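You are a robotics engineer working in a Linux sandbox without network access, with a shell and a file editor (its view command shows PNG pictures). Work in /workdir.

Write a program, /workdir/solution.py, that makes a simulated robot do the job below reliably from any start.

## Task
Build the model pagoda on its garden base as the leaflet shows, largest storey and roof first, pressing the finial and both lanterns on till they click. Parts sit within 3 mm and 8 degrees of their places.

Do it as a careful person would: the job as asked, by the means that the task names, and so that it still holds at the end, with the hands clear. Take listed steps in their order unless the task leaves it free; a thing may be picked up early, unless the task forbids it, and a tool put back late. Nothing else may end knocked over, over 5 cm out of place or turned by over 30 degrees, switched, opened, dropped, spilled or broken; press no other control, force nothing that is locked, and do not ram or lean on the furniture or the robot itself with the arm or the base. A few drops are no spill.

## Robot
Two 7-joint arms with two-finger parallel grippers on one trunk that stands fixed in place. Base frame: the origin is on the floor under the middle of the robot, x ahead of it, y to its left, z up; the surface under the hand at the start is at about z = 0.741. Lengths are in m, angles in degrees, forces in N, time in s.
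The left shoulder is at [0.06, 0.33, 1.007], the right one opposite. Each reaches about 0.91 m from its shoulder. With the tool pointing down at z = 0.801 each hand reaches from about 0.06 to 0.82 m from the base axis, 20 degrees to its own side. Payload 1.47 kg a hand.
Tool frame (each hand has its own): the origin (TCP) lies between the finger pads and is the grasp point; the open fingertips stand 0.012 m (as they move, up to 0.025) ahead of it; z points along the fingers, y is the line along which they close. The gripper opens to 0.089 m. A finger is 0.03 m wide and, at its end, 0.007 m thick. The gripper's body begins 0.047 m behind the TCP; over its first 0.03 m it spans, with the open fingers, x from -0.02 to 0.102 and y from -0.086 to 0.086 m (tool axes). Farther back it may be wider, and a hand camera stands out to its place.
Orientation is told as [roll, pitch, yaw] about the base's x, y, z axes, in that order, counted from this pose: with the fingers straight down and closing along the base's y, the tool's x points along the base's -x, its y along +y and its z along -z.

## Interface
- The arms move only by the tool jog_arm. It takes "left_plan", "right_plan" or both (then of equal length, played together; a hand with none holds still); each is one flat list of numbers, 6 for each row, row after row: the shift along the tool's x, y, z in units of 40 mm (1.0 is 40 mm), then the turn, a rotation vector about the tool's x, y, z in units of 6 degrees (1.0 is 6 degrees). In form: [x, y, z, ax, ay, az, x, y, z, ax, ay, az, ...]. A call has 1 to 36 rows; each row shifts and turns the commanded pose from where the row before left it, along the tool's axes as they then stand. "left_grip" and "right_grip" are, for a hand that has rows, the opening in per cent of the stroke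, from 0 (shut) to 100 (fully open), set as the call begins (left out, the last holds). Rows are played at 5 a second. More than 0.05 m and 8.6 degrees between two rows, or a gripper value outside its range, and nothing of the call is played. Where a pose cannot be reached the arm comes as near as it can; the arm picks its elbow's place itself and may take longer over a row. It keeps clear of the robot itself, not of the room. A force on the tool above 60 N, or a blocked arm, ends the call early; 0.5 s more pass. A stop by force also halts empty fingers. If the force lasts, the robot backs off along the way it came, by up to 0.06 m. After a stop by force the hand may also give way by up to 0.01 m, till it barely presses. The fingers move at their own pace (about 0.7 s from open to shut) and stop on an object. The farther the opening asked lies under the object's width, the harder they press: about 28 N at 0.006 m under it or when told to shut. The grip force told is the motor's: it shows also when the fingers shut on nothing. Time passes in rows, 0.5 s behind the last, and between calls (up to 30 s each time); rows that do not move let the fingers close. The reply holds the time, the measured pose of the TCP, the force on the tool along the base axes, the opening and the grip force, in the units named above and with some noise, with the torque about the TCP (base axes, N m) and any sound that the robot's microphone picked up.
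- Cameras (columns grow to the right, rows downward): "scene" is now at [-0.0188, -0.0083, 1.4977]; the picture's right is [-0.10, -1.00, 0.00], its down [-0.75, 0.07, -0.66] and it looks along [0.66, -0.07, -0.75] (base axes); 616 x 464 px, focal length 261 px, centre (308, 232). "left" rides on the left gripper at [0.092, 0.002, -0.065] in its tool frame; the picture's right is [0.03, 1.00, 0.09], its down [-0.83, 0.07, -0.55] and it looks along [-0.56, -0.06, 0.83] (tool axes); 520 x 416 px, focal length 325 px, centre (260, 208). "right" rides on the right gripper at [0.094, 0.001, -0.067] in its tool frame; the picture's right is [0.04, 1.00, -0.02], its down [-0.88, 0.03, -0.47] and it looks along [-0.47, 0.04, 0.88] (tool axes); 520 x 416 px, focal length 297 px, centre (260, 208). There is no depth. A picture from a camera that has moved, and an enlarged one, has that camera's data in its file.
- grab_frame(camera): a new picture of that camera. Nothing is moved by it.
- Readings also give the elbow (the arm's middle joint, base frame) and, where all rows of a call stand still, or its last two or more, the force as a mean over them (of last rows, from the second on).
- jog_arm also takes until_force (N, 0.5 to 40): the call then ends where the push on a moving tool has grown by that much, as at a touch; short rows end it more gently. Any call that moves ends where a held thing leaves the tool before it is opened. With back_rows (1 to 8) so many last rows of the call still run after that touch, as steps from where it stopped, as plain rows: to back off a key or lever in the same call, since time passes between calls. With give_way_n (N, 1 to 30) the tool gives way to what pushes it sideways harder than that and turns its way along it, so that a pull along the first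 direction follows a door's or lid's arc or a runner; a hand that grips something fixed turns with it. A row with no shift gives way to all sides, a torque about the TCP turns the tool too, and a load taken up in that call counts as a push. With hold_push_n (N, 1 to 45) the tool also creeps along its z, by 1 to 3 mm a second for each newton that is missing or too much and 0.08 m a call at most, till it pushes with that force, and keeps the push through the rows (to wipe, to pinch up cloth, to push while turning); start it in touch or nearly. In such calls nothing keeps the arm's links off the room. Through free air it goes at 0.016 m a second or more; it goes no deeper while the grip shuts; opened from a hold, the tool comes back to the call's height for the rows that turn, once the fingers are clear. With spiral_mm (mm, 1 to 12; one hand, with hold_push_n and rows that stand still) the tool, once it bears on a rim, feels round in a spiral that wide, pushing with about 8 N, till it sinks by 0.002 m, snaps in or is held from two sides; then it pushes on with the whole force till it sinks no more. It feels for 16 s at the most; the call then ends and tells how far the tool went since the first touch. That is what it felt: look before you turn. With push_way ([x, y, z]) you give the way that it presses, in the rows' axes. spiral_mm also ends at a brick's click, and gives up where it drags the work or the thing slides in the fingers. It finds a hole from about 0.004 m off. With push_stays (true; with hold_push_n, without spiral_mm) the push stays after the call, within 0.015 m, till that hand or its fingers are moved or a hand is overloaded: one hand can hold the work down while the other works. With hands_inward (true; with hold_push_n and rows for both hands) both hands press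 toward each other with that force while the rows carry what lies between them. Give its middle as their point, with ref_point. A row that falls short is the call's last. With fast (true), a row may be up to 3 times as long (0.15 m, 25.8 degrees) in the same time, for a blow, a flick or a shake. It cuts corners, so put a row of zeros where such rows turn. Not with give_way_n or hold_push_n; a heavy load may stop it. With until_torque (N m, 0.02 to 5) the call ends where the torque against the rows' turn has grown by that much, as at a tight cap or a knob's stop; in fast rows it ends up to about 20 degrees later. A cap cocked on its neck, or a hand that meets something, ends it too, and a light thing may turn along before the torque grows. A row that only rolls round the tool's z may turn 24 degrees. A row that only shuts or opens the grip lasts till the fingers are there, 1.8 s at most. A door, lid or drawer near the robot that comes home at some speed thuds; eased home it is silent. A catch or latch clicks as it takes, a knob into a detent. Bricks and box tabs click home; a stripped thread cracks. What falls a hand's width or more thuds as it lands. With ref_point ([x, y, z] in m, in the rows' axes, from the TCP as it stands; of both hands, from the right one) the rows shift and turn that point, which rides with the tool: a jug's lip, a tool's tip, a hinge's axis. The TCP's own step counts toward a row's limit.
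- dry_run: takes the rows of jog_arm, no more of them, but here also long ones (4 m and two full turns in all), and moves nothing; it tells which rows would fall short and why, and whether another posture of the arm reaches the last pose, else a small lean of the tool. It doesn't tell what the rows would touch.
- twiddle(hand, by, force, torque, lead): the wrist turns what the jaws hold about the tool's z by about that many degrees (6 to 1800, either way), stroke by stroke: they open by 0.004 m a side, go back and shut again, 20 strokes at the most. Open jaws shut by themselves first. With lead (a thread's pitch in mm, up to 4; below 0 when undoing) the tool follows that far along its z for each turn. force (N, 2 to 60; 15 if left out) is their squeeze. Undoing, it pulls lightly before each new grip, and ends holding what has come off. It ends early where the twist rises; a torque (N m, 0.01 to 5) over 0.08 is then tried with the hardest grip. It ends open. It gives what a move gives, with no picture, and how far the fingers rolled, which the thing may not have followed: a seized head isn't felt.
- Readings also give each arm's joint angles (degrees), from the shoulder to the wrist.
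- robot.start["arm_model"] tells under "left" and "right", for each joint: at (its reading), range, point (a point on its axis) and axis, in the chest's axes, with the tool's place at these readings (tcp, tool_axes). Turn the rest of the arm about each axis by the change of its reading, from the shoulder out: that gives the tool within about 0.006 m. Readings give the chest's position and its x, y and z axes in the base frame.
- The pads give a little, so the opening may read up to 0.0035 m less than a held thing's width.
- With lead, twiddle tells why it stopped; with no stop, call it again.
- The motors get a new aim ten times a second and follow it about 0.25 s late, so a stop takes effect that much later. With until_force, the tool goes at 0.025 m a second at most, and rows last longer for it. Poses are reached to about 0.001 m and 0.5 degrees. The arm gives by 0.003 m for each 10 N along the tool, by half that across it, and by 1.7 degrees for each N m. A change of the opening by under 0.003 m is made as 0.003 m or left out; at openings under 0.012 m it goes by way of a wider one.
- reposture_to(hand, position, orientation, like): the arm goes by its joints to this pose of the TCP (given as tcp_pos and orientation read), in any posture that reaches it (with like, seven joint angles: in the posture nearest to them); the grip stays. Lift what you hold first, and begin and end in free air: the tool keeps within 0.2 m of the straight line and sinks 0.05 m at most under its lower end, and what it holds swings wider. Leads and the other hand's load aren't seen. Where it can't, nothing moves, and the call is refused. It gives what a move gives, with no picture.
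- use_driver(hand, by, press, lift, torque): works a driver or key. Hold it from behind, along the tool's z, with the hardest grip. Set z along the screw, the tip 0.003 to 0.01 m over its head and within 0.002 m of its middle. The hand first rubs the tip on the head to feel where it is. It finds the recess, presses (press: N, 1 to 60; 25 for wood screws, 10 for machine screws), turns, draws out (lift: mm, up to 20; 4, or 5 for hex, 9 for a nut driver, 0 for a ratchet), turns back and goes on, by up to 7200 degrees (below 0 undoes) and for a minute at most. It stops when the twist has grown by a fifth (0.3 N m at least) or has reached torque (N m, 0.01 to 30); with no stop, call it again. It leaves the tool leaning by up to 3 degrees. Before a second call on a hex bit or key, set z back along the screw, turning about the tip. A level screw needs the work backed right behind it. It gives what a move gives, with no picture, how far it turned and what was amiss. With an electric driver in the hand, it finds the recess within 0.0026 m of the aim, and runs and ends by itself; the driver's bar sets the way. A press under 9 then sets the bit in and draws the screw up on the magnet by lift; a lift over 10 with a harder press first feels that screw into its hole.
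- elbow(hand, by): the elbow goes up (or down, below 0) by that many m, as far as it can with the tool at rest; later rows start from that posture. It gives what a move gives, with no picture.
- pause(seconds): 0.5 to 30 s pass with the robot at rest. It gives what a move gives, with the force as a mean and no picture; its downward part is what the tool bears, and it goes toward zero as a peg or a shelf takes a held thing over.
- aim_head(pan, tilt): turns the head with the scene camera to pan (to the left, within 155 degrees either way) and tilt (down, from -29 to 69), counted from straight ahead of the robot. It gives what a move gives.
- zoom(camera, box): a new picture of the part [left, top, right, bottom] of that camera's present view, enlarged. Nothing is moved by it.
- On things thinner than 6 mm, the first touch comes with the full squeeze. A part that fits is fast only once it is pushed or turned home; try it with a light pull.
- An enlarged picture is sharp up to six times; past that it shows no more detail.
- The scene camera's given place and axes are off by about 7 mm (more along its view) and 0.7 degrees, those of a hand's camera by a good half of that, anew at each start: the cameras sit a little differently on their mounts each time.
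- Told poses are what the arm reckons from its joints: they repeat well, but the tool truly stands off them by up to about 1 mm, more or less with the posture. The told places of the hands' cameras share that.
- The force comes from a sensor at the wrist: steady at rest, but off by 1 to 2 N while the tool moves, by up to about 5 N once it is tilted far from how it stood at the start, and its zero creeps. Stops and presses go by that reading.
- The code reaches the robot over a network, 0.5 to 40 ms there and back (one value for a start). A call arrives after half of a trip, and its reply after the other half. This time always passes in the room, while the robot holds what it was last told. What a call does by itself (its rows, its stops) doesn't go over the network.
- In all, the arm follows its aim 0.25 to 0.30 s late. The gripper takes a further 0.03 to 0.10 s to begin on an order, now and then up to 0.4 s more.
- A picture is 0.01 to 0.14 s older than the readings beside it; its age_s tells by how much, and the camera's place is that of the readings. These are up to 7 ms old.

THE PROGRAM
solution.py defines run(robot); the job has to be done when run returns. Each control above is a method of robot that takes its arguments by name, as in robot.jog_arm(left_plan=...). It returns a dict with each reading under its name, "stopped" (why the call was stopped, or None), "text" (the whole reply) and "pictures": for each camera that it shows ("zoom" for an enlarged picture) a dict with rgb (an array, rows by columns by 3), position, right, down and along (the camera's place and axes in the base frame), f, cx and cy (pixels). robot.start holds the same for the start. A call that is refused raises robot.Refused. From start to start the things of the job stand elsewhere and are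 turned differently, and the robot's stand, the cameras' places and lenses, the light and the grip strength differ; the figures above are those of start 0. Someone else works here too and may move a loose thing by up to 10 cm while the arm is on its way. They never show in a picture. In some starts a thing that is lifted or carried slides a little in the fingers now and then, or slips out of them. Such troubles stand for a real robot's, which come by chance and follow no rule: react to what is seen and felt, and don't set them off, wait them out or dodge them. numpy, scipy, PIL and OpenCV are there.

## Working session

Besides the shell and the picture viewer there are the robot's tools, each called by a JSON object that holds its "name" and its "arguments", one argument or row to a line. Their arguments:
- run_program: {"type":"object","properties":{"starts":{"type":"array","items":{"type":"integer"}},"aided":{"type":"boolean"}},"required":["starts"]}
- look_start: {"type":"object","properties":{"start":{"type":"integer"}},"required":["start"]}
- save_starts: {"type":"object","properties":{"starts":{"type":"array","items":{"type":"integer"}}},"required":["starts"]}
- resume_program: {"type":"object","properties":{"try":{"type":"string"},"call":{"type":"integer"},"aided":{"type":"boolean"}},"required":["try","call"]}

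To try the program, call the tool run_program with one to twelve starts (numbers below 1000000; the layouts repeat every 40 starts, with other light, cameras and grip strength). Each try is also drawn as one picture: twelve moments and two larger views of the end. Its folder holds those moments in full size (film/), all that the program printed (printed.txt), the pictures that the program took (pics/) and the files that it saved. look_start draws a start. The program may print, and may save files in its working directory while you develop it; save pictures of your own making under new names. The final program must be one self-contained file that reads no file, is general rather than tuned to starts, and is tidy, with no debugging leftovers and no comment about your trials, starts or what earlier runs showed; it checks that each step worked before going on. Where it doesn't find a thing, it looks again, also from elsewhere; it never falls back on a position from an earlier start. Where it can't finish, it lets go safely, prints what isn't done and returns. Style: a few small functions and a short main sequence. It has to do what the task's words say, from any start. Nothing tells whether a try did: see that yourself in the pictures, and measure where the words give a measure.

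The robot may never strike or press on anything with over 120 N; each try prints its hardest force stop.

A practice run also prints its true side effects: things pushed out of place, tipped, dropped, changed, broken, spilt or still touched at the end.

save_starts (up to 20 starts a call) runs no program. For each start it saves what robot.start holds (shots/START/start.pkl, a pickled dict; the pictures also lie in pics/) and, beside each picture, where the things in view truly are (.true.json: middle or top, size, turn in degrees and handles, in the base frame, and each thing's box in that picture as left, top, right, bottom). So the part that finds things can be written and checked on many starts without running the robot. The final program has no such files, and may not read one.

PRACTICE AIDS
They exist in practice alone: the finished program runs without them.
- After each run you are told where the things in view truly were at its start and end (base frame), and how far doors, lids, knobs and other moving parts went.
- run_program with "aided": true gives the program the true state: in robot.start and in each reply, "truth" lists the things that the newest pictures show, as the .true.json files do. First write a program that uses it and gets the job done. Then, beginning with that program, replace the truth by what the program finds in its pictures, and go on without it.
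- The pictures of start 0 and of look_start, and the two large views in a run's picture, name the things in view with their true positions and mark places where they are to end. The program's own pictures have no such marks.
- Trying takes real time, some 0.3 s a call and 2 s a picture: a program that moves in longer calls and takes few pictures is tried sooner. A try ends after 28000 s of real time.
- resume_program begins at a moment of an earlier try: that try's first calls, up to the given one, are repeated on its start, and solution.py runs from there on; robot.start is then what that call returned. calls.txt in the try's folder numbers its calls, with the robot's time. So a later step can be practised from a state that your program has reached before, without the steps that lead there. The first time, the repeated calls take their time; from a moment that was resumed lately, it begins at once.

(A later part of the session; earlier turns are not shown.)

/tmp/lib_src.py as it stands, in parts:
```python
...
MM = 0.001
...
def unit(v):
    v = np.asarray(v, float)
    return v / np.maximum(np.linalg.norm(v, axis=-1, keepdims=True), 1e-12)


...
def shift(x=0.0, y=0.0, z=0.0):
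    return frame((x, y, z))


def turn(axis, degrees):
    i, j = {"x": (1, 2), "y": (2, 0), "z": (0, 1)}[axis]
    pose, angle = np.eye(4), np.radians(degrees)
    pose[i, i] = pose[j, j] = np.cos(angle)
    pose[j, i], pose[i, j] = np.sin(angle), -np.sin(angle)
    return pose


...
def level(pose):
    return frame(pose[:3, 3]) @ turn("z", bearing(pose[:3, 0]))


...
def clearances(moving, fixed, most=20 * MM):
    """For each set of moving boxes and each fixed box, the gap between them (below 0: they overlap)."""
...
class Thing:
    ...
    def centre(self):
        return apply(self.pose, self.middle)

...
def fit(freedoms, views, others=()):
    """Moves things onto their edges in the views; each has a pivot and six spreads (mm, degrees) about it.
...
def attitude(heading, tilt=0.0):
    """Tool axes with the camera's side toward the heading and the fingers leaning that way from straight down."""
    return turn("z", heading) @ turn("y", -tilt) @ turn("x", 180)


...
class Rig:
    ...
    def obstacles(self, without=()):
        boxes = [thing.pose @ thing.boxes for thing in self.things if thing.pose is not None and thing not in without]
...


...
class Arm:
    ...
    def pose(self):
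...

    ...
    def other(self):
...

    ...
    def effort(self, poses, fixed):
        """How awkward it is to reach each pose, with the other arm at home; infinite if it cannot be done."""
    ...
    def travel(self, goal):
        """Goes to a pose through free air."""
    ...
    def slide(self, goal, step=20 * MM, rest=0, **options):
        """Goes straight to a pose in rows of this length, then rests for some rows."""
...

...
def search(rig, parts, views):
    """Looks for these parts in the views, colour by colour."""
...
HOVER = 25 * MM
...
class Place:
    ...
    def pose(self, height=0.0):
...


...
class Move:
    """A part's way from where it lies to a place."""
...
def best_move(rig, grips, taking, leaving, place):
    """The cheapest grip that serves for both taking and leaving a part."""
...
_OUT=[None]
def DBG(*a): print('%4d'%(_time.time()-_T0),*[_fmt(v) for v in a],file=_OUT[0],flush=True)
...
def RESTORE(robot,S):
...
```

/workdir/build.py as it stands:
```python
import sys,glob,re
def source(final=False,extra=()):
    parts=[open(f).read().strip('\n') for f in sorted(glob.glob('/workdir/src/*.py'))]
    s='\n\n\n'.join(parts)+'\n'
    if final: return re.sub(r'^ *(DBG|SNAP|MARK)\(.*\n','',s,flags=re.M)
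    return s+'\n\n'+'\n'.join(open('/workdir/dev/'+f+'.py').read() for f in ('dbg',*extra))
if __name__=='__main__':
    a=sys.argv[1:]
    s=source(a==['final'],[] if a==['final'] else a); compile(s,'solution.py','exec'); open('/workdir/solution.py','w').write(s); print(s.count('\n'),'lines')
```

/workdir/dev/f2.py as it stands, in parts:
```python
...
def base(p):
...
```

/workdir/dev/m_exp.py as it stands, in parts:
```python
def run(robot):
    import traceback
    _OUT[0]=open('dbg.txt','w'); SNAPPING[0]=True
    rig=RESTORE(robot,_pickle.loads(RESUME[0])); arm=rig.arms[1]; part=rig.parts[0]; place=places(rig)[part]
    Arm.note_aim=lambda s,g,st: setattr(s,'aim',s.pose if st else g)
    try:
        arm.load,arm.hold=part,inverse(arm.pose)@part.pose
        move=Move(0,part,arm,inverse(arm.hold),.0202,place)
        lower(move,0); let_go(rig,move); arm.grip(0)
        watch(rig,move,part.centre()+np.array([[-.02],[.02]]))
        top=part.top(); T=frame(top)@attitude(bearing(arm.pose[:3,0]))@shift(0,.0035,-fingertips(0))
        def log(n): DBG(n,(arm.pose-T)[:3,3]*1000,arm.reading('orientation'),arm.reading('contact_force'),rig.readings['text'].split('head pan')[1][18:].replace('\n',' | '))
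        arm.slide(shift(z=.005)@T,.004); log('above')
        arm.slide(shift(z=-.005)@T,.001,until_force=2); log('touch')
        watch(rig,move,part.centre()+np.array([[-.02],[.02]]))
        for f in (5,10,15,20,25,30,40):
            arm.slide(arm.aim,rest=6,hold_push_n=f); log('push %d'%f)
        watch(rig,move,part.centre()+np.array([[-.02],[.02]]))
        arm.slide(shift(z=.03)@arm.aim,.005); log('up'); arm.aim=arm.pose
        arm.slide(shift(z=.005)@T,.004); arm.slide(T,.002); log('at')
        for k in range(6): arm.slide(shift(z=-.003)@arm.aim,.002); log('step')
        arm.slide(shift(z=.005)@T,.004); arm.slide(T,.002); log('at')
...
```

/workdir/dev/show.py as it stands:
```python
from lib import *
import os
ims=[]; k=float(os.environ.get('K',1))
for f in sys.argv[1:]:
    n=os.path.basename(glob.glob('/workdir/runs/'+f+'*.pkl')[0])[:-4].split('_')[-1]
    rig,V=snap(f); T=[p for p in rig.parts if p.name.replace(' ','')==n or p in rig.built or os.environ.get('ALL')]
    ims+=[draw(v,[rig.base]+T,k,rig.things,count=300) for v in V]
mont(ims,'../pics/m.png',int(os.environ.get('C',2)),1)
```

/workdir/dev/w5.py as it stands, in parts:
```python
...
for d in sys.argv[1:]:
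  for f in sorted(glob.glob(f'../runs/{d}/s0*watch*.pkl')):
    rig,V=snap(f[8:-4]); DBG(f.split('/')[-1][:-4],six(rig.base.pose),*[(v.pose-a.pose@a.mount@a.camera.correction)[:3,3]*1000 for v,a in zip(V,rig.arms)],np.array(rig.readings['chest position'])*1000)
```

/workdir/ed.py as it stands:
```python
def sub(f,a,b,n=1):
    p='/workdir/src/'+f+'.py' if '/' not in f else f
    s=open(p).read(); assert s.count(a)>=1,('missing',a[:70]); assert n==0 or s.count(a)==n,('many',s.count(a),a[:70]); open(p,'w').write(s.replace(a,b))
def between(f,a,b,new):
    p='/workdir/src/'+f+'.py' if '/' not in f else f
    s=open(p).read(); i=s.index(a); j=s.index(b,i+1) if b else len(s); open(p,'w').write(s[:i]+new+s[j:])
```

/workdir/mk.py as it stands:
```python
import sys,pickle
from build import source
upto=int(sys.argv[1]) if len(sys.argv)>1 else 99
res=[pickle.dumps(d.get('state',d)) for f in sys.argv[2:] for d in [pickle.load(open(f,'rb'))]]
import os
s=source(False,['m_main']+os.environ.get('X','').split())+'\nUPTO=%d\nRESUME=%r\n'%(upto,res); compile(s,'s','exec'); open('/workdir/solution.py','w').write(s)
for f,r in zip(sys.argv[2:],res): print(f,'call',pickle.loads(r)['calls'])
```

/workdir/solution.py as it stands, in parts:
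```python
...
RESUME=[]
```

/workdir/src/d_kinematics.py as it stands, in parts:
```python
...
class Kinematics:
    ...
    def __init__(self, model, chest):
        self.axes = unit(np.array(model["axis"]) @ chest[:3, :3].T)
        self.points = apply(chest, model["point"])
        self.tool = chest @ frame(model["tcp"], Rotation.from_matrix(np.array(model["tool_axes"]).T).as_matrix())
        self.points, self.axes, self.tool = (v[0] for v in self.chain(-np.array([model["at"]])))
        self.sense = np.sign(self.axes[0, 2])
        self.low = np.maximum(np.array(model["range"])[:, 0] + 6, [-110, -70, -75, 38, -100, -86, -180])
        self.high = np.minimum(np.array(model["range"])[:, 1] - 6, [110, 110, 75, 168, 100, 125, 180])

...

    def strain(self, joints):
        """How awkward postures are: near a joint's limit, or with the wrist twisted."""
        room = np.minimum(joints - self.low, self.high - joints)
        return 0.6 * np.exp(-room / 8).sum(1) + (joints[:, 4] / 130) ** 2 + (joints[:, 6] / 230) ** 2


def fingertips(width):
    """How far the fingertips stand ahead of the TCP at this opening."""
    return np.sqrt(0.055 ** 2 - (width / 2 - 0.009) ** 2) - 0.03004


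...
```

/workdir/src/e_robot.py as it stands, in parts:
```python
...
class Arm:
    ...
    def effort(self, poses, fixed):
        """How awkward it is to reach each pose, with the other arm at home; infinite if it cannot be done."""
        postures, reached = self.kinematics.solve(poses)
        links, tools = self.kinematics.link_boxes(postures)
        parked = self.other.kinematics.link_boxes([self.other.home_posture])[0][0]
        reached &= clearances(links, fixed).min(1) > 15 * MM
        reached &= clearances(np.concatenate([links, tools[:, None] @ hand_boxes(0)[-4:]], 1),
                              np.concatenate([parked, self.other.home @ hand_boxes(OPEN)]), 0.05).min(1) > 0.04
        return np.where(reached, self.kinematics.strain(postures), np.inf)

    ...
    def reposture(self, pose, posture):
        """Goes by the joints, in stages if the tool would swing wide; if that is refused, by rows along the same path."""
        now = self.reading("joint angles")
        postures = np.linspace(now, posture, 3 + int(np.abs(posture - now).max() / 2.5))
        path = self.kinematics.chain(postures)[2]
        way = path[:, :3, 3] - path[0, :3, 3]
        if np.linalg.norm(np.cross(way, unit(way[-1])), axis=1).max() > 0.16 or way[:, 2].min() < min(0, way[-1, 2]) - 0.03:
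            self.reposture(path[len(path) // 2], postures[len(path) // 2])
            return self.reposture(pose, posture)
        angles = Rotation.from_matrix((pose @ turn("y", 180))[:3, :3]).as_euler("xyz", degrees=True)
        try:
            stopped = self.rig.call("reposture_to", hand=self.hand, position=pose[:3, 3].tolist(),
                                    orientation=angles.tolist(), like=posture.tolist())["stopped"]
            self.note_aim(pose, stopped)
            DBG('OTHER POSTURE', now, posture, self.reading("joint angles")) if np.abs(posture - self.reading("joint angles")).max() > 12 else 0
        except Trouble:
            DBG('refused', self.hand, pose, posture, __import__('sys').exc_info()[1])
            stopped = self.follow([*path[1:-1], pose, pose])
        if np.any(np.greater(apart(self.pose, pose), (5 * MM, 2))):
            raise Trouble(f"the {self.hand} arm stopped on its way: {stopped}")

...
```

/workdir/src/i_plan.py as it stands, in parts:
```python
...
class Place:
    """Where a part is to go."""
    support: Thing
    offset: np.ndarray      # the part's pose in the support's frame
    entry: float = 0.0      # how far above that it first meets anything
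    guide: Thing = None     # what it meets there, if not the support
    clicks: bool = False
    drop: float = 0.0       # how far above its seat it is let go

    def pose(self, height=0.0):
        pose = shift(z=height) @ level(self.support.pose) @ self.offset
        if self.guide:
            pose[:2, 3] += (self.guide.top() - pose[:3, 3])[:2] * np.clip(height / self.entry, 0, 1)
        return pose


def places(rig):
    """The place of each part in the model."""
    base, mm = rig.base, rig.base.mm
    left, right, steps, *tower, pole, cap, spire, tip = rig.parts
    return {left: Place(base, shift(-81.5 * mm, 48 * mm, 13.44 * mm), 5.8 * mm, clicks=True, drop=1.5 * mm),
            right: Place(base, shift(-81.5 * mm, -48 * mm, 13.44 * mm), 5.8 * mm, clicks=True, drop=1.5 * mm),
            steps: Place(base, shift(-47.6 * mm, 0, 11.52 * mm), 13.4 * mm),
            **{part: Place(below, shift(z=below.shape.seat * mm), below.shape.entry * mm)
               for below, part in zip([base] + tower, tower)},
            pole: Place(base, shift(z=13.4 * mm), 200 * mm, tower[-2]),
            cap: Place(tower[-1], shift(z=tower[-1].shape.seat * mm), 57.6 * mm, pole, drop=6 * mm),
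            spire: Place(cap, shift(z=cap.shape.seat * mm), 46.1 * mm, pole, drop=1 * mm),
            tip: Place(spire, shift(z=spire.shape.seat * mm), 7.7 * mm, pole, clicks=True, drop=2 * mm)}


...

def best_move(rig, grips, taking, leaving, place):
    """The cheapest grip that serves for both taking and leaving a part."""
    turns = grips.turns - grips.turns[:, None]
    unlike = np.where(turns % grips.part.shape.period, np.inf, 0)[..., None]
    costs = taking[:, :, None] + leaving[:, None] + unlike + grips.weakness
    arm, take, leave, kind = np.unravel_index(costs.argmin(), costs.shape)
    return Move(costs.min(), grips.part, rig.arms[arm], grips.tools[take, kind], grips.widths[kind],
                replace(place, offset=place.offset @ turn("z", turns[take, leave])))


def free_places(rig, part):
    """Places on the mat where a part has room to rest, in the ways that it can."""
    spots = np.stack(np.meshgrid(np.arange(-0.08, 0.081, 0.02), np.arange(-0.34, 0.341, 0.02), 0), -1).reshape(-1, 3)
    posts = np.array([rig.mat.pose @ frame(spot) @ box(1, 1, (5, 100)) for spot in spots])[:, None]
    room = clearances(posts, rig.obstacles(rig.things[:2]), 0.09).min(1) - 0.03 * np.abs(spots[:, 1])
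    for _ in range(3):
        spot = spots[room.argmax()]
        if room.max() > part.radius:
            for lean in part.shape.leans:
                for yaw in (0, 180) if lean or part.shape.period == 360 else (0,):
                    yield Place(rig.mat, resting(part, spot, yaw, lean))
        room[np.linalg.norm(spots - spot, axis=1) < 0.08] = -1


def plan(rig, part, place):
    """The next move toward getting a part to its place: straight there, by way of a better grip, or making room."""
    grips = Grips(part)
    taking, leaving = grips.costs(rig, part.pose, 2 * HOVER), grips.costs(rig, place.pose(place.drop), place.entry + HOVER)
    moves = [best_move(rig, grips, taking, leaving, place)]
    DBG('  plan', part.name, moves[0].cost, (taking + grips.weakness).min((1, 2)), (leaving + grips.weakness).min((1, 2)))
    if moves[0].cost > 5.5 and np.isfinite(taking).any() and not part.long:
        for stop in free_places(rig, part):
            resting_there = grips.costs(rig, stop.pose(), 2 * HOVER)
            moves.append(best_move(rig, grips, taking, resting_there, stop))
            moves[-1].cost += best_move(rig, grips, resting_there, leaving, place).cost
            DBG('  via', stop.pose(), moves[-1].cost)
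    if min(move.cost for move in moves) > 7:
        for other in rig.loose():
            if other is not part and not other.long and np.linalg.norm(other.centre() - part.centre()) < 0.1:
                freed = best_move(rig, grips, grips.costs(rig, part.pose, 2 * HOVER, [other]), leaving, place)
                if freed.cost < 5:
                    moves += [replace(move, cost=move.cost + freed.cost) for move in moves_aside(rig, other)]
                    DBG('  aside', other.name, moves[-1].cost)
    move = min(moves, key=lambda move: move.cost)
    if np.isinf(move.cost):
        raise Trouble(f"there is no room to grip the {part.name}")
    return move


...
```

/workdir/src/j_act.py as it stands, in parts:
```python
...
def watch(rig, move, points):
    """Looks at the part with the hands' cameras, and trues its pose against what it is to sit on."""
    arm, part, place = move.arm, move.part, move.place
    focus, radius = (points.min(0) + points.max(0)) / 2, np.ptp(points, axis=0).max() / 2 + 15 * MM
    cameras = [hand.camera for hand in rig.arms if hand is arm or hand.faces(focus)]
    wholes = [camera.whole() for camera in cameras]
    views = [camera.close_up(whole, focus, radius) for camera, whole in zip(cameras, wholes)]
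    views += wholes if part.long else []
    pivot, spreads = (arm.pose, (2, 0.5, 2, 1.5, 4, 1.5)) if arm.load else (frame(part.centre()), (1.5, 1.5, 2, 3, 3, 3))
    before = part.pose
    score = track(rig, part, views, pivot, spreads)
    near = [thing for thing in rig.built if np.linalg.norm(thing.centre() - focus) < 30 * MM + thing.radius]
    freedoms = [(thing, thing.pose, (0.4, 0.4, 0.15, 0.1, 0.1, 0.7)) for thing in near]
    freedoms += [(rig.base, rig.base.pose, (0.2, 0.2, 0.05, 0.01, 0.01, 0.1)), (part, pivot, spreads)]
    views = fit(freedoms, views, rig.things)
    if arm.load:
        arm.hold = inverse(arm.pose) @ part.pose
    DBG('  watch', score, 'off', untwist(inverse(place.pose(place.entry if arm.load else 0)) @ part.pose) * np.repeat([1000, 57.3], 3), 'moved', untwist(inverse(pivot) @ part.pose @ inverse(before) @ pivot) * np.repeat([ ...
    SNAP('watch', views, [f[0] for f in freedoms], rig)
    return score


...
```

```bash
cd /workdir && cat > lg.py <<'E'
import sys,re
# lg.py RUN [from-part [to-part]] ; compact view of dbg.txt
f=sys.argv[1]; a=int(sys.argv[2]) if len(sys.argv)>2 else 0; b=int(sys.argv[3]) if len(sys.argv)>3 else 99
k=-1; out=[]
for l in open(f'/workdir/runs/{f}/dbg.txt'):
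    l=re.sub(' +',' ',l.rstrip()); m=re.search(r'===== (\d+)',l)
    if m: k=int(m.group(1))
    if not a<=k<=b: continue
    if not m: l=re.sub(r'^ ?\d+ ','',l)
    l=re.sub(r'(\[[^\]]*\])',lambda m:re.sub(r'-?\d+\.\d+',lambda n:('%.1f'%float(n.group())).replace('-0.0','0').replace('.0',''),m.group(1)),l)
    w=l.split()[0] if l.split() else ''
    if w in('lower','press') and 'plan' not in l:
        l=l.replace('False ','').replace('True','STOP')
        if w=='lower' and 'STOP' not in l: l=re.sub(r'(\d+\.\d)\d* \[.*',r'\1',l)
        if out and out[-1].startswith(w) and 'plan' not in out[-1]:
            out[-1]=(out[-1] if w=='lower' else 'press ..')+l[5:]; continue
    if w=='via' or w=='seek': continue
    out.append(l)
print('\n'.join(o[:330] for o in out))
E
python3 lg.py 022_start10 2; python3 lg.py 022_start38 3
```

```text
 460 ===== 2 stair call 255 t 338.400
inspect stair 0.669 <670.3 -401.9 756.2 y-82.3 t0.2>
plan stair 2.764 [inf 1.8] [2.4 2.3]
move stair right 2.764 tool <-8.0 0.0 29.2 y0.0 t180.0> to <643.8 -26.0 767.7 y2.3 t0.0>
TROUBLE the right arm finds no free way
inspect stair 0.677 <670.2 -401.9 756.0 y-82.3 t0.2>
plan stair 2.805 [inf 1.8] [2.4 2.3]
move stair right 2.805 tool <-8.0 0.0 29.2 y0.0 t180.0> to <643.8 -26.0 767.7 y2.3 t0.0>
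hover 0.444 <670.4 -401.6 755.8 y-82.2 t0.2> <668.9 -394.6 820.0 y-82.3 t179.6>
down [-0.2 0.7 0.4 -0.6 2.8 0.9]
gripped 28.756 28.800 22.3000 [0 0 0.5]
watch 0.413 off [0.9 -0.3 26.5 0 -0.5 0.3] moved [0 -0.1 -1.2 -0.1 0.6 -0.2] support 0.466
watch 0.400 off [0.8 0.1 4.8 0 -0.5 0.2] moved [0.2 0.2 -0.1 0.1 0.2 0.1] support 0.347
lower [0 -0.2] 16.9 [-0.3 0.1] 16.1 [0.8 0.2] 14.2 [-0.6 0.1] 13.0 [0.2 0.2] 11.4 [0.2 -0.5] 0.3
jumped [0.4 0.5]
watch 0.475 off [1.7 -0.6 -1 -0.1 -12.4 0.1] moved [0 0 -1.1 0.4 -12.3 -0.1] support 0.367
inspect stair 0.607 <643.9 -27.1 765.4 y2.3 t0.5>
plan stair 3.815 [3.3 3.3] [2.4 2.3]
move stair right 3.815 tool <-8.0 0.0 30.2 y0.0 t180.0> to <643.7 -26.0 767.7 y2.3 t0.0>
hover 0.314 <644.0 -27.1 765.7 y2.3 t0.5> <635.6 -27.6 828.8 y2.6 t179.3>
down [0.1 -0.2 -0.1 2.3 2.5 3.9]
gripped 28.756 28.800 21.7000 [0.2 -0.1 0.3]
watch 0.442 off [0 1.2 24.9 0 -0.5 -0.1] moved [-0.2 -1.2 0.1 -0.2 0.6 0.1] support 0.449
watch 0.423 off [-0.2 0.5 4.6 -0.3 -0.1 0.3] moved [-0.2 -0.1 -0.1 -0.3 0.1 -0.3] support 0.321
lower [0 -0.6] 16.3 [0.4 0.3] 16.1 [-0.9 0.6] 14.1 [0.1 -0.8] 13.1 [0.5 -0.7] 11.0 [-0.4 0.5] 0.3
watch 0.473 off [0.5 -0.4 -3.2 0.1 -0.4 -0.1] moved [0.7 -0.8 -3.2 0.1 -0.2 -0.2] support 0.380
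inspect stair 0.617 <643.7 -26.6 765.3 y2.1 t0.6>
plan stair 3.859 [3.4 3.3] [2.4 2.3]
move stair right 3.859 tool <-8.0 0.0 30.2 y0.0 t180.0> to <643.6 -26.2 767.7 y2.3 t0.0>
hover 0.285 <643.1 -26.8 765.5 y2.0 t0.6> <635.4 -27.4 828.9 y2.2 t179.3>
down [0.1 -0.3 0.1 -2.3 -0.2 -2.9]
gripped 28.756 28.800 21.7000 [0.5 0.1 0.1]
watch 0.426 off [0.3 1.4 25.6 0.1 -0.5 -0.1] moved [-0.1 -1.3 -0.2 0 0.4 -0.1] support 0.439
watch 0.414 off [-0.5 -0.7 4.6 0 0.3 0] moved [0 0.1 -0.3 -0.1 -0.4 -0.1] support 0.309
lower [-0.5 0.3] 17.2 [-0.2 0.2] 15.3 [-0.2 -0.1] 13.3 [0.6 -0.1] 12.1 [-0.3 -0.3] 12.4 [0.6 -0.2] 0.1
watch 0.462 off [1.2 -0.1 -3.2 0.1 -0.8 0.3] moved [0.4 0.2 -3.1 0.1 -0.7 0.3] support 0.354
inspect stair 0.601 <644.2 -26.3 765.7 y2.5 t0.1>
 667 ===== 3 storey 1 call 428 t 521.100
inspect storey 1 0.521 <576.0 -214.6 757.1 y19.8 t0.0>
plan storey 1 0.477 [0.5 0.4] [0.5 0.5]
move storey 1 right 0.477 tool <0.0 0.0 37.9 y0.0 t180.0> to <690.9 -24.2 781.1 y2.3 t0.0>
hover 0.380 <576.0 -214.7 756.8 y19.8 t0.0> <575.8 -214.5 845.9 y19.7 t179.9>
down [0.6 -0.2 -0.2 0.1 -1.7 1.9]
gripped 49.843 49.700 21.9000 [0.3 0.1 0.5]
OTHER POSTURE [-14.3 -47.9 -2.4 125.1 -1.7 102.6 -16.4] [39.1 32.8 8.3 137.6 48.5 -76.6 -10.5] [9.7 41.8 40 134.9 42.2 -89.4 -25.6]
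jumped [0.2 0.5]
watch 0.468 off [-0.2 0.8 18.6 0 -0.3 -0.1] moved [-0.4 -0.8 6.2 0.1 0.4 0] support 0.399
watch 0.467 off [-0.5 -0.2 5 0 0.2 -0.1] moved [0.1 -0.1 -0.1 0 0.1 0] support 0.406
lower [-0.5 -0.3] 5.1 [-0.4 -0.3] 4.6 [0.1 -0.1] 3.6 [0 0.5] 1.7 [0 0.6] 0.6 [0.2 0.6] 0.2
watch 0.499 off [0.2 0.2 0 0 0 0] moved [0 -0.4 0 -0.1 0 0] support 0.441
 736 ===== 4 roof 1 call 477 t 576.000
inspect roof 1 0.591 <694.3 243.4 756.2 y6.5 t0.2>
plan roof 1 3.041 [1.4 inf] [3 1.4]
move roof 1 left 3.041 tool <-3.7 0.0 37.8 y0.0 t170.0> to <691.2 -24.2 813.7 y2.2 t0.0>
hover 0.464 <694.0 243.2 756.7 y6.6 t0.2> <691.3 243.2 826.3 y6.7 t170.1>
down [0 -0.2 0.8 0.1 -0.5 -1.5]
gripped 52.040 51.800 21.9000 [-0.2 0.3 0.1]
watch 0.533 off [0.4 0.6 24.2 0.2 0 -0.1] moved [0.6 -0.1 0.4 0.2 0.1 0.1] support 0.471
watch 0.482 off [-0.1 0.2 4.1 -0.4 0 -0.1] moved [-0.1 -0.2 0 -0.1 0.1 -0.1] support 0.307
lower [0 0.3] 8.8 [0.3 0.2] 6.9 [0 0.1] 5.6 [0 0.3] 4.1 [-0.1 0] -0.0
watch 0.578 off [-1.2 0 -0.5 0 0.1 0.1] moved [-0.2 0 -0.2 -0.1 0.2 0] support 0.320
 799 ===== 5 storey 2 call 529 t 631.200
inspect storey 2 0.508 <606.7 -400.6 757.0 y22.0 t0.1>
plan storey 2 0.812 [inf 0.4] [1.1 0.8]
move storey 2 right 0.812 tool <0.0 0.0 38.2 y0.0 t180.0> to <690.6 -24.4 825.1 y2.3 t0.0>
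hover 0.416 <606.9 -400.7 757.0 y22.0 t0.1> <606.7 -400.3 838.7 y22.0 t179.8>
down [-0.2 -0.1 -0.3 -2.6 -2.3 -0.6]
gripped 45.051 44.600 21.7000 [0.4 0 0.2]
OTHER POSTURE [-12.4 -32.2 -0.4 123.3 -0.4 88.8 -12.5] [11.7 17.4 -7 149.9 -26.1 -69.3 -52.4] [34.7 20.3 -31.5 149 -26.9 -72.3 -44.6]
watch 0.491 off [-0.7 0.6 24.3 0.2 0 0] moved [-0.3 -0.9 0.2 0.1 0 -0.1] support 0.438
watch 0.445 off [0.2 0.2 4.3 -0.3 0 0] moved [0 0 0.4 0 0 0.1] support 0.364
lower [0 0.1] 11.7 [0 0.1] 10.3 [0 -0.1] 8.9 [0.1 0.1] 7.7 [0.1 0.1] 0.1
watch 0.491 off [0.1 -0.3 -0.1 0 0.1 -0.1] moved [0 -0.4 -0.1 -0.2 0.1 0] support 0.442
 866 ===== 6 roof 2 call 577 t 688.300
inspect roof 2 0.592 <696.3 115.3 756.5 y1.2 t0.1>
plan roof 2 2.750 [1.2 inf] [2.7 1.4]
move roof 2 left 2.750 tool <-3.8 0.0 38.5 y0.0 t170.0> to <691.3 -24.2 851.2 y2.2 t0.0>
hover 0.460 <696.0 114.6 756.9 y1.2 t0.1> <692.9 115.2 826.6 y1.3 t170.2>
down [-0.3 0.1 0.8 -0.1 -1 -2.8]
gripped 47.247 47.200 21.5000 [-0.4 0.9 1.4]
OTHER POSTURE [-12.4 -32.3 -0.7 123.4 -0.1 88.8 -13.1] [13.1 23.9 -6 144 -19.7 -69.2 66.5] [42.6 30 -39.1 142.7 -21.4 -73.8 81.9]
watch 0.427 off [0.8 0.4 24.9 -0.3 0 0.2] moved [0.3 -0.1 0.2 -0.3 0 -0.2] support 0.352
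watch 0.428 off [0.1 0.6 4.5 0.1 0 -0.1] moved [0.2 -0.2 0.1 0.1 0.1 0.1] support 0.151
lower [0.4 0.4] 9.7 [0 -0.6] 7.9 [0.4 -0.5] 6.9 [0 0] 5.3 [-0.1 -0.1] 0.2
watch 0.518 off [-0.1 -0.2 -0.1 0 0.1 0.4] moved [0.2 0 -0.1 0 0.1 0.1] support 0.301
 922 ===== 7 storey 3 call 624 t 738.300
inspect storey 3 0.457 <596.6 -140.3 757.0 y49.8 t0.1>
plan storey 3 1.033 [0.6 0.5] [1.1 0.9]
move storey 3 right 1.033 tool <0.0 -0.0 38.8 y-90.0 t180.0> to <691.1 -24.9 862.7 y92.6 t0.0>
hover 0.490 <596.8 -140.5 757.0 y49.8 t0.0> <596.6 -139.8 838.4 y-40.0 t179.8>
down [0.1 0 0.6 -3.6 1 -3.9]
gripped 40.258 40.000 22.0000 [0.5 -0.1 0]
TROUBLE the right arm cannot reach there
ENDED
done 768.600
 497 ===== 3 storey 1 call 333 t 376.200
inspect storey 1 0.437 <499.6 -216.7 747.1 y29.9 t0.2>
plan storey 1 0.440 [0.5 0.4] [0.4 0.4]
move storey 1 right 0.440 tool <0.0 0.0 37.8 y0.0 t180.0> to <603.2 3.3 771.2 y3.5 t0.0>
hover 0.461 <499.5 -216.7 746.8 y29.9 t0.2> <499.0 -216.6 835.1 y30.0 t179.6>
down [0.9 -0.5 -0.7 -3.9 -0.2 -1.5]
gripped 49.200 49.200 26.7000 [0.4 0.2 -0.2]
watch 0.512 off [-0.6 0 25.2 -0.1 0 0] moved [-0.3 -0.3 0.2 0.2 -0.1 0] support 0.518
watch 0.505 off [0 -0.2 5.8 -0.1 0 -0.1] moved [0.1 0.3 0 0 0 0] support 0.418
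lower [0.4 -0.2] 5.4 [0.4 -0.2] 4.1 [0 -0.1] 2.2 [0.3 -0.2] 0.7 [0 0.4] 0.2
watch 0.524 off [0.1 0.3 0.1 -0.1 -0.1 -0.1] moved [0 0.1 0.1 -0.5 -0.1 0] support 0.508
 548 ===== 4 roof 1 call 383 t 427.900
OTHER POSTURE [-5.7 -4.6 -7.2 141.6 28.8 41.2 -96.8] [20.7 0.9 -6.4 144.5 -20.3 54 -1.5] [5.4 1 9.1 144.4 -20.7 54.3 -1]
inspect roof 1 0.620 <489.5 312.2 746.8 y3.6 t0.1>
plan roof 1 1.370 [1.4 inf] [1.4 1.4]
move roof 1 left 1.370 tool <0.0 0.0 36.0 y0.0 t180.0> to <603.4 3.7 803.5 y3.5 t0.0>
hover 0.503 <489.5 312.3 746.8 y3.6 t0.1> <489.2 311.7 816.5 y3.4 t179.7>
down [0.2 -0.4 -0.5 -2.8 1.3 4.1]
gripped 51.368 51.100 24.5000 [-0.4 -0.9 1]
watch 0.573 off [0.8 -0.1 25 0.1 -0.1 -0.1] moved [0.4 0.3 -0.2 0.1 -0.1 -0.1] support 0.416
watch 0.572 off [-2.3 0.2 5 0.2 0.1 -0.1] moved [-0.6 0 -0.3 0 -0.2 0.1] support 0.265
watch 0.582 off [-0.7 0 6.5 0.1 0 -0.2] moved [0.2 0.1 -0.6 -0.1 0.1 -0.1] support 0.301
watch 0.572 off [-2.8 0.5 4.5 0.1 0.1 -0.2] moved [-0.8 -0.2 0.6 0.1 -0.1 0.1] support 0.201
TROUBLE the roof 1 cannot be lined up with its place
ENDED
done 483.000
```

```bash
cd /workdir && python3 lg.py 022_start3 1 | cut -c1-200; python3 lg.py 022_start31 2 | cut -c1-160 | tail -22
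```

```text
 333 ===== 1 right lantern call 155 t 203.000
inspect right lantern 0.518 <711.1 -101.9 764.6 y162.6 t85.7>
plan right lantern 1.298 [1.1 1.3] [0.4 0.4]
move right lantern left 1.298 tool <-22.7 0.0 36.9 y180.0 t140.0> to <536.7 74.0 769.7 y-174.0 t0.0>
hover 0.501 <710.9 -101.6 764.9 y162.6 t85.7> <677.3 -91.2 827.6 y-17.2 t134.3>
down [0.1 -0.3 -0.5 -2.3 -0.1 -2.9]
gripped 20.953 20.400 16.7000 [-0.4 0 0.2]
watch 0.373 off [0.3 0.9 25 -0.1 0 0.5] moved [-0.4 0.1 -0.1 -0.2 0.2 -0.2] support 0.392
watch 0.367 off [0 -0.1 5 -0.1 -0.1 -0.3] moved [0.1 0 0.3 0.2 -0.2 0.1] support 0.306
lower [0.2 -0.1] 9.9 [0 0.2] 8.6 [0.3 -0.1] 6.4 [0.1 0.1] 5.5 [-0.2 -0.1] 3.6 [-0.3 0.2] 2.0
watch 0.406 off [-0.3 0 1.4 0 -0.1 -2.1] moved [0.2 0.3 1.4 -0.1 0.4 -1.8] support 0.310
press plan 0 [330 0 0] 0.001
hover 0.434 <537.3 75.1 771.0 y-176.1 t0.1> <537.1 74.2 859.7 y-29.8 t179.7>
down [0.4 0.1 0.1 4.9 -2.1 -3.6]
press .. [-0.4 0.3 5.8] [0.3 -0.1 0.5]
!! 216 jog_arm [[heard snap]] None
~~ 217 jog_arm stone lantern [-1. 0. -2.] 1
 405 ===== 2 stair call 218 t 278.500
inspect stair 0.617 <653.9 40.9 756.2 y-80.0 t0.6>
plan stair 6.473 [1.1 1.2] [2.2 2.3]
move stair left 3.901 tool <0.0 0.0 29.3 y0.0 t180.0> to <600.7 -130.7 755.8 y6.0 t0.0>
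hover 0.450 <653.7 41.5 755.9 y-80.0 t0.6> <653.6 41.3 820.2 y-79.9 t179.3>
down [0.4 0 -0.1 -4 -1.3 -2.1]
gripped 29.874 29.500 18.0000 [-0.2 0.3 0.1]
watch 0.401 off [0.7 0.4 26.2 -0.1 -0.1 0] moved [0.2 -0.3 -1.1 -0.1 0.2 -0.1] support 0
watch 0.421 off [0.6 -0.1 4.1 -0.3 -0.1 0] moved [0.7 -0.3 0.1 -0.3 -0.1 0] support 0
lower [-0.6 0.4] 3.2 [-0.5 0.4] 1.3 [-0.3 0.3] 1.2 [0.7 -0.5] 1.0
watch 0.437 off [-0.1 -1.3 0.1 0.1 -0.8 0.1] moved [-0.8 -0.9 0.1 0.2 -0.5 0.1] support 0
inspect stair 0.537 <601.1 -132.7 756.2 y6.2 t0.1>
plan stair 2.373 [1.2 1] [2.2 2.3]
move stair right 2.373 tool <-8.0 0.0 29.3 y0.0 t180.0> to <566.4 127.7 767.7 y6.0 t0.0>
hover 0.392 <600.7 -132.4 755.8 y6.2 t0.1> <592.6 -133.3 820.3 y6.2 t179.9>
down [0.1 -0.2 0.1 2.1 -2.2 -0.3]
gripped 29.874 29.500 17.2000 [-0.1 0 0.7]
watch 0.499 off [0.3 -0.3 25.1 0.6 -0.3 -0.1] moved [-0.2 -0.3 0.1 0.8 0.3 0.3] support 0.456
watch 0.489 off [-0.1 0.4 5.1 0.2 0 -0.4] moved [-0.2 0 0.6 0 0.1 0.2] support 0.444
lower [-0.4 0.1] 17.4 [-0.4 -0.2] 16.5 [0.5 0.5] 14.9 [0.4 0.4] 13.8 [-0.4 0.6] 12.7 [0.3 -0.5] -0.0
watch 0.335 off [-0.1 -0.5 -2.6 0.3 -0.7 0.6] moved [-0.4 -0.1 -2.6 0.6 -0.8 0.9] support 0.388
inspect stair 0.369 <566.9 127.5 765.3 y6.3 t0.4>
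plan stair 3.702 [3.3 3.3] [2.2 2.3]
move stair left 3.702 tool <-8.0 0.0 30.3 y0.0 t180.0> to <566.4 127.6 767.7 y6.0 t0.0>
hover 0.276 <566.0 127.4 764.7 y6.2 t0.4> <559.2 125.8 829.5 y6.4 t179.7>
down [-0.1 -0.2 0.5 -2.7 -0.2 -2.7]
gripped 29.874 29.500 16.5000 [-1 0.4 2.8]
watch 0.443 off [0.2 0.5 26.9 0.1 1.9 0.3] moved [1.6 -0.2 -2.2 0.3 -1.8 -0.1] support 0.454
watch 0.426 off [1.2 -0.5 3.6 -1 -2.7 0.8] moved [-0.1 0 1.8 -0.9 2.5 -0.8] support 0.335
watch 0.408 off [-0.4 0.5 4.3 1.2 0 -0.9] moved [-0.3 0.3 0 0.9 -0.1 0.8] support 0.336
lower [-0.3 0.3] 16.9 [-0.4 0.5] 15.9 [-0.2 0.4] 13.5 [-0.4 -0.6] 13.2 [0 -0.5] 1.3
watch 0.435 off [-0.7 -0.2 8 0.2 -0.1 -0.3] moved [-0.7 -0.1 -0.6 0.3 0.2 0.2] support 0.366
watch 0.417 off [0.6 -0.4 4.2 -0.1 -0.1 0.1] moved [0.5 0.2 0.5 -0.2 0 -0.2] support 0.365
lower [0.5 -0.4] 17.2 [-0.6 -0.4] 15.2 [0.4 -0.5] 14.0 [-0.5 1] 12.9 [0 -0.1] -0.0
watch 0.444 off [0.4 0.2 -3.1 0.4 -0.7 0.3] moved [0.3 0.2 -3.1 0.3 -0.6 0.5] support 0.380
inspect stair 0.593 <566.2 127.2 765.2 y6.0 t0.4>
plan stair 3.676 [3.2 3.3] [2.2 2.3]
move stair left 3.676 tool <-8.0 0.0 30.3 y0.0 t180.0> to <566.1 127.2 767.8 y6.1 t0.0>
hover 0.280 <565.4 127.3 764.8 y6.0 t0.4> <557.7 126.2 829.1 y5.7 t179.8>
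down [-0.1 -0.5 0 -3.7 -2.2 -4.2]
gripped 29.874 29.500 16.8000 [-0.3 0.3 -0.2]
watch 0.483 off [-0.4 -1 26 -0.1 0 0.4] moved [0.1 0.5 -0.9 -0.3 0.2 -0.4] support 0.421
watch 0.450 off [0.8 0.2 4 0.3 -0.1 -0.3] moved [0.7 -0.3 0.7 0.4 0.1 0.2] support 0.307
lower [0.1 0.1] 17.5 [0 0.1] 15.4 [0.1 -0.1] 14.1 [0.2 -0.2] 12.2 [0.3 0.1] -0.0
watch 0.472 off [-0.2 0.6 -2.3 0.3 -0.6 0.3] moved [-0.6 0.4 -2.3 0.6 -0.5 0.6] support 0.362
inspect stair 0.565 <566.3 128.5 765.2 y5.9 t0.7>
plan stair 3.802 [3.4 3.4] [2.2 2.3]
move stair left 3.802 tool <-8.0 0.0 30.3 y0.0 t180.0> to <566.1 127.9 767.8 y6.0 t0.0>
hover 0.276 <565.5 128.7 765.0 y6.0 t0.7> <557.4 127.6 829.3 y5.9 t179.3>
down [0.5 -0.2 0 -1.9 -1 1.7]
gripped 29.874 29.500 17.1000 [-0.3 0.4 0.4]
watch 0.480 off [0.2 -0.8 25.6 -0.1 0.1 0.1] moved [0.3 0.3 -1.1 0 -0.1 0] support 0.430
watch 0.431 off [0.9 0.3 3.8 0 0.1 0.1] moved [0.8 -0.2 0.9 0.1 0.1 -0.1] support 0.334
watch 0.428 off [-0.3 -0.7 4.5 0 0 0.1] moved [-0.3 0 0.2 0 0 0] support 0.321
lower [0 0.6] 17.4 [-0.3 -0.4] 16.1 [-0.2 -0.4] 13.8 [0.3 0.9] 12.9 [0 -0.6] 12.0 STOP [0.2 -0.2] 1.108 [-0.1 0.3 0.2]
jumped [0.3 0.4]
watch 0.422 off [-0.9 -0.5 -1.1 0.3 9.9 0.3] moved [0.1 -0.1 -1.2 -0.7 9.9 0.7] support 0.389
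inspect stair 0.564 <564.6 128.0 767.7 y5.8 t10.3>
plan stair 3.527 [2.4 2.4] [2.2 2.3]
move stair left 3.527 tool <-8.0 0.0 30.3 y0.0 t180.0> to <565.8 128.5 767.8 y6.0 t0.0>
hover 0.311 <563.8 128.2 767.2 y6.1 t10.3> <561.8 127.9 831.6 y5.7 t169.6>
down [-0.7 -0.2 0.9 0.5 -2.2 -1.4]
gripped 29.874 29.500 16.7000 [-0.4 0.4 0]
watch 0.444 off [0.2 -0.3 25 0.2 0.8 0.1] moved [0.7 0 -0.2 0.4 -0.7 0.1] support 0.421
watch 0.412 off [0 -0.2 4.9 0.1 -0.4 0.1] moved [0 -0.2 0.2 0 0.5 0] support 0.323
lower [0 0.1] 17.7 [-0.3 -0.3] 16.5 [-0.3 -0.1] 14.3 [0.2 0.4] 13.1 [0.1 0.4] 12.0 [0.3 -0.9] 1.1
watch 0.395 off [0.9 -1.3 -1.6 -4.7 -0.7 2.5] moved [0.5 0.2 -1.6 -4.5 -1.1 2.6] support 0.380
inspect stair 0.514 <566.3 127.2 767.2 y5.5 t7.8>
plan stair 5.426 [5.1 5.2] [2.3 2.3]
move stair left 5.426 tool <-8.0 0.0 32.3 y0.0 t180.0> to <565.7 128.6 767.8 y6.0 t0.0>
hover 0.271 <565.4 127.2 766.7 y5.4 t7.8> <557.6 134.9 832.9 y5.4 t172.1>
down [0.4 -0.5 0.3 -1.2 -0.1 0.5]
gripped 29.874 29.500 16.4000 [-0.2 0.6 -0.1]
watch 0.434 off [-0.5 0.2 26.2 0.4 -0.1 0.4] moved [-0.3 -0.2 -1.3 0.4 -0.1 -0.4] support 0.336
watch 0.350 off [-0.9 -0.6 4.1 -0.5 -0.3 0.3] moved [-0.2 0.1 0.3 -0.4 0.3 -0.4] support 0.296
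lower [-0.4 -0.1] 17.1 [-0.2 0] 15.9 [-0.2 -0.2] 13.8 [0.1 -0.2] 13.8 STOP [-0.1 -0.3] 13.841 [-0.5 0.5 0.8]
watch 0.388 off [-0.6 0.1 8.4 0 0.2 -0.2] moved [0.5 0.1 -1 -0.1 -0.2 0.1] support 0.232
watch 0.361 off [0.8 1.5 5.3 1.3 -0.2 -0.2] moved [0.4 -1 -0.7 1.4 0 0.9] support 0.160
watch 0.368 off [-0.2 -1.6 4.3 -0.5 -0.2 0.7] moved [-0.3 0.6 0.6 -0.4 0.2 -0.1] support 0.057
watch 0.369 off [-0.5 -2.2 3.4 -0.7 0.1 1.9] moved [0.1 0.6 1.1 -0.7 -0.2 -0.7] support 0.057
TROUBLE the stair cannot be lined up with its place
ENDED
done 632.400
inspect stair 0.613 <624.4 -9.1 751.0 y6.7 t0.6>
plan stair 3.688 [3.2 3.2] [2.3 2.3]
move stair right 3.688 tool <-8.0 0.0 30.3 y0.0 t180.0> to <624.1 -9.1 753.3 y6.8 t0.0>
hover 0.285 <623.5 -9.1 750.3 y6.6 t0.6> <616.4 -9.9 815.1 y6.8 t179.3>
down [-0.2 0.2 -0.4 -3.5 -2.1 -2.9]
gripped 29.569 29.300 16.7000 [-1.1 -0.1 -0.1]
watch 0.415 off [1.5 -0.5 26.4 0.1 -0.2 -0.2] moved [1.2 0.1 -1 0 0.1 0] support 0.404
watch 0.405 off [1.4 -0.4 4 -0.1 0 0.3] moved [0.8 0.1 0.7 -0.2 0 -0.3] support 0.359
watch 0.398 off [-0.8 -0.2 4.2 -0.2 0.1 -0.2] moved [-0.2 0 -0.2 0 -0.1 0] support 0.360
lower [0.4 -0.4] 16.2 [-0.7 0] 15.1 [0.1 0.1] 14.1 [0.1 0.2] 13.3 [0.1 -0.1] -0.0
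watch 0.525 off [0.6 0.4 -2.9 0 -0.6 0.1] moved [0.2 0.3 -2.8 0.3 -0.7 0.3] support 0.298
inspect stair 0.606 <624.2 -9.1 750.7 y6.8 t0.7>
plan stair 3.851 [3.4 3.4] [2.3 2.3]
move stair right 3.851 tool <-8.0 0.0 30.3 y0.0 t180.0> to <624.0 -9.3 753.4 y6.9 t0.0>
hover 0.277 <623.4 -9.1 750.1 y6.8 t0.7> <615.7 -9.9 815.1 y6.8 t179.0>
down [0.5 -0.1 0 2.2 -4.3 0.7]
gripped 29.569 29.300 17.2000 [-1.1 0.2 0.2]
!! 406 jog_arm [] stopped in row 11 (right hand): the held thing left the tool; the commanded pose is now the measured one
~~ 406 jog_arm stone stair [0. 0. 3.] 1
TROUBLE the fingers do not hold the stair as they should
ENDED
done 483.600
```

```bash
cd /workdir/dev && ls ../runs/022_start38/*roof1.pkl | tail -4 && K=1.3 python3 show.py $(ls ../runs/022_start38/*roof1.pkl | tail -1 | sed 's/..\/runs\///; s/_watch.*//') $(ls ../runs/022_start10/*watch_stair.pkl | sed -n 3p | sed 's/..\/runs\///; s/_watch.*//')
```

```text
../runs/022_start38/s033_watch_roof1.pkl
../runs/022_start38/s034_watch_roof1.pkl
../runs/022_start38/s035_watch_roof1.pkl
../runs/022_start38/s036_watch_roof1.pkl
```

View /workdir/pics/m.png

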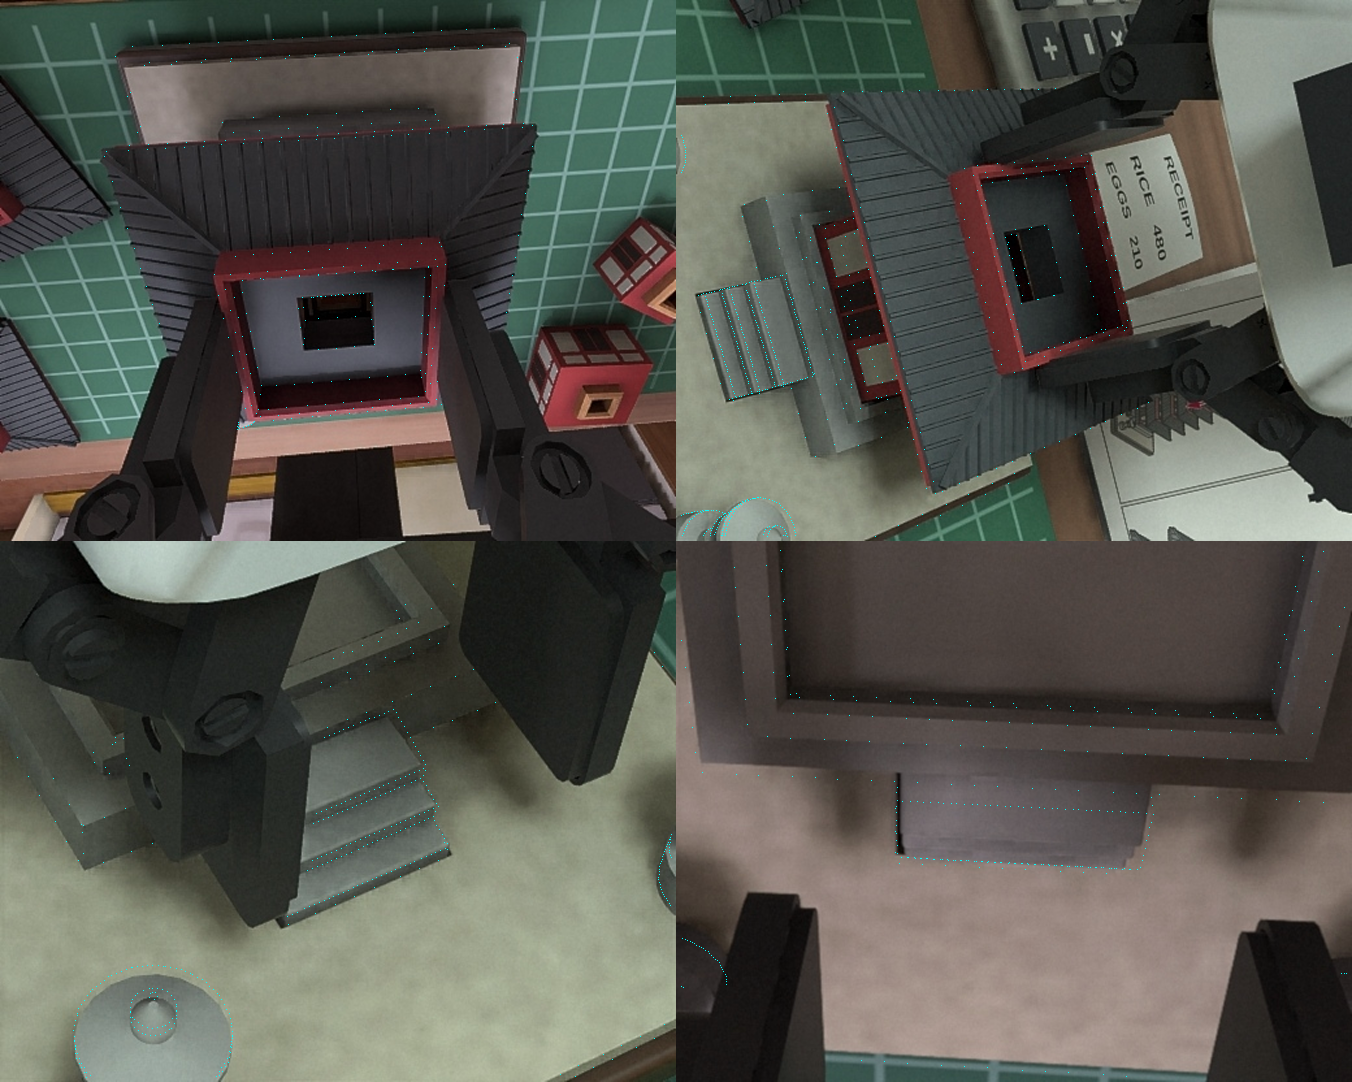

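```bash
cd /workdir && python3 - <<'E'
from ed import *
sub('i_plan',"""    drop: float = 0.0       # how far above its seat it is let go
""","""    drop: float = 0.0       # how far above its seat it is let go
    slant: float = 0.0      # how much its way down leans toward the front
""")
sub('i_plan',"""        pose = shift(z=height) @ level(self.support.pose) @ self.offset
""","""        pose = level(self.support.pose) @ shift(-self.slant * max(0, height - self.entry), 0, height) @ self.offset
""")
sub('i_plan',"shift(-47.6 * mm, 0, 11.52 * mm), 13.4 * mm)","shift(-47.6 * mm, 0, 9.1 * mm), 3.6 * mm, drop=1 * mm, slant=0.13)")
sub('d_kinematics',"-75, 38, -100","-75, 32, -100")
sub('e_robot',"""        reached &= clearances(links, fixed).min(1) > 15 * MM
""","""        reached &= (self.kinematics.room(postures).min(1) > 4) & (clearances(links, fixed).min(1) > 15 * MM)
""")
between('d_kinematics',"    def strain(","def fingertips",'''    def room(self, joints):
        """How far each joint is from its limits; the elbow's last degrees hardly add to the reach."""
        return np.minimum(joints - self.low - (0, 0, 0, 9, 0, 0, 0), self.high - joints)

    def strain(self, joints):
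        """How awkward postures are: near a joint's limit, or with the wrist twisted."""
        return 0.6 * np.exp(-self.room(joints) / 8).sum(1) + (joints[:, 4] / 130) ** 2 + (joints[:, 6] / 230) ** 2


''')
sub('e_robot',"""        if np.linalg.norm(np.cross(way, unit(way[-1])), axis=1).max() > 0.16 or way[:, 2].min() < min(0, way[-1, 2]) - 0.03:
""","""        swing, sag = np.linalg.norm(np.cross(way, unit(way[-1])), axis=1).max(), min(0, way[-1, 2]) - way[:, 2].min()
        if swing > 0.16 or sag > 0.03 or np.abs(posture - now).max() > 100:
""")
between('i_plan',"def best_move(","def free_places",'''def best_move(rig, grips, pose, taking, leaving, place):
    """The cheapest grip that serves for both taking a part from a pose and leaving it at a place."""
    turns = grips.turns - grips.turns[:, None]
    unlike = np.where(turns % grips.part.shape.period, np.inf, 0)[..., None]
    moves = []
    for arm, costs in zip(rig.arms, taking[:, :, None] + leaving[:, None] + unlike + grips.weakness):
        take, leave, kind = np.unravel_index(np.argsort(costs, axis=None)[:150], costs.shape)
        ends = np.r_[shift(z=2 * HOVER) @ pose @ grips.tools[take, kind],
                     place.pose(place.entry + HOVER) @ grips.tools[leave, kind]]
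        costs = costs[take, leave, kind] + 0.1 * arm.effort(ends, rig.obstacles(rig.parts)).reshape(2, -1).sum(0)
        k = costs.argmin()
        moves.append(Move(costs[k], grips.part, arm, grips.tools[take[k], kind[k]], grips.widths[kind[k]],
                          replace(place, offset=place.offset @ turn("z", turns[take[k], leave[k]]))))
    return min(moves, key=lambda move: move.cost)


''')
sub('i_plan',"best_move(rig, grips, taking,","best_move(rig, grips, part.pose, taking,",0)
sub('i_plan',"best_move(rig, grips, resting_there,","best_move(rig, grips, stop.pose(), resting_there,")
sub('i_plan',"best_move(rig, grips, grips.costs(","best_move(rig, grips, part.pose, grips.costs(")
between('j_act',"    near = [thing for thing in rig.built if np","    views = fit(freedoms",'''    near = [thing for thing in rig.built if np.linalg.norm(thing.centre() - focus) < 50 * MM + thing.radius]
    freedoms = [(thing, thing.pose, (0.3, 0.3, 0.5, 0.2, 0.2, 0.1) if thing.long else (0.001,) * 6)
                for thing in (rig.base, *near)] + [(part, pivot, spreads)]
''')
open('/workdir/dev/m_exp.py','w').write('''
def run(robot):
    _OUT[0]=open('dbg.txt','w'); rig=RESTORE(robot,_pickle.loads(RESUME[0])); arm=rig.arms[1]
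    arm.other.travel(arm.other.home)
    Arm.note_aim=lambda self,goal,stopped: setattr(self,'aim',goal)
    top=level(rig.base.pose)@shift(-.055,0,.16)@attitude(0)
    def err(): return np.round((arm.pose-arm.aim)[:3,3]*1e4).astype(int).tolist()
    for step,rest,opt in ((1.3,0,{}),(1.3,0,dict(until_force=3)),(1.3,4,{}),(.5,0,{}),(4,0,{}),(0,0,{})):
        arm.travel(top); E=[err()]
        for k in range(12):
            arm.slide(shift(z=-step*MM)@arm.aim,rest=rest,**opt); E.append(err())
        DBG(step,rest,opt)
        for r in np.array(E).T: DBG('   ',' '.join('%3d'%v for v in r))
''')
E
X=m_exp python3 mk.py 3 runs/022_start10/state00.pkl
```

```text
runs/022_start10/state00.pkl call 86
```

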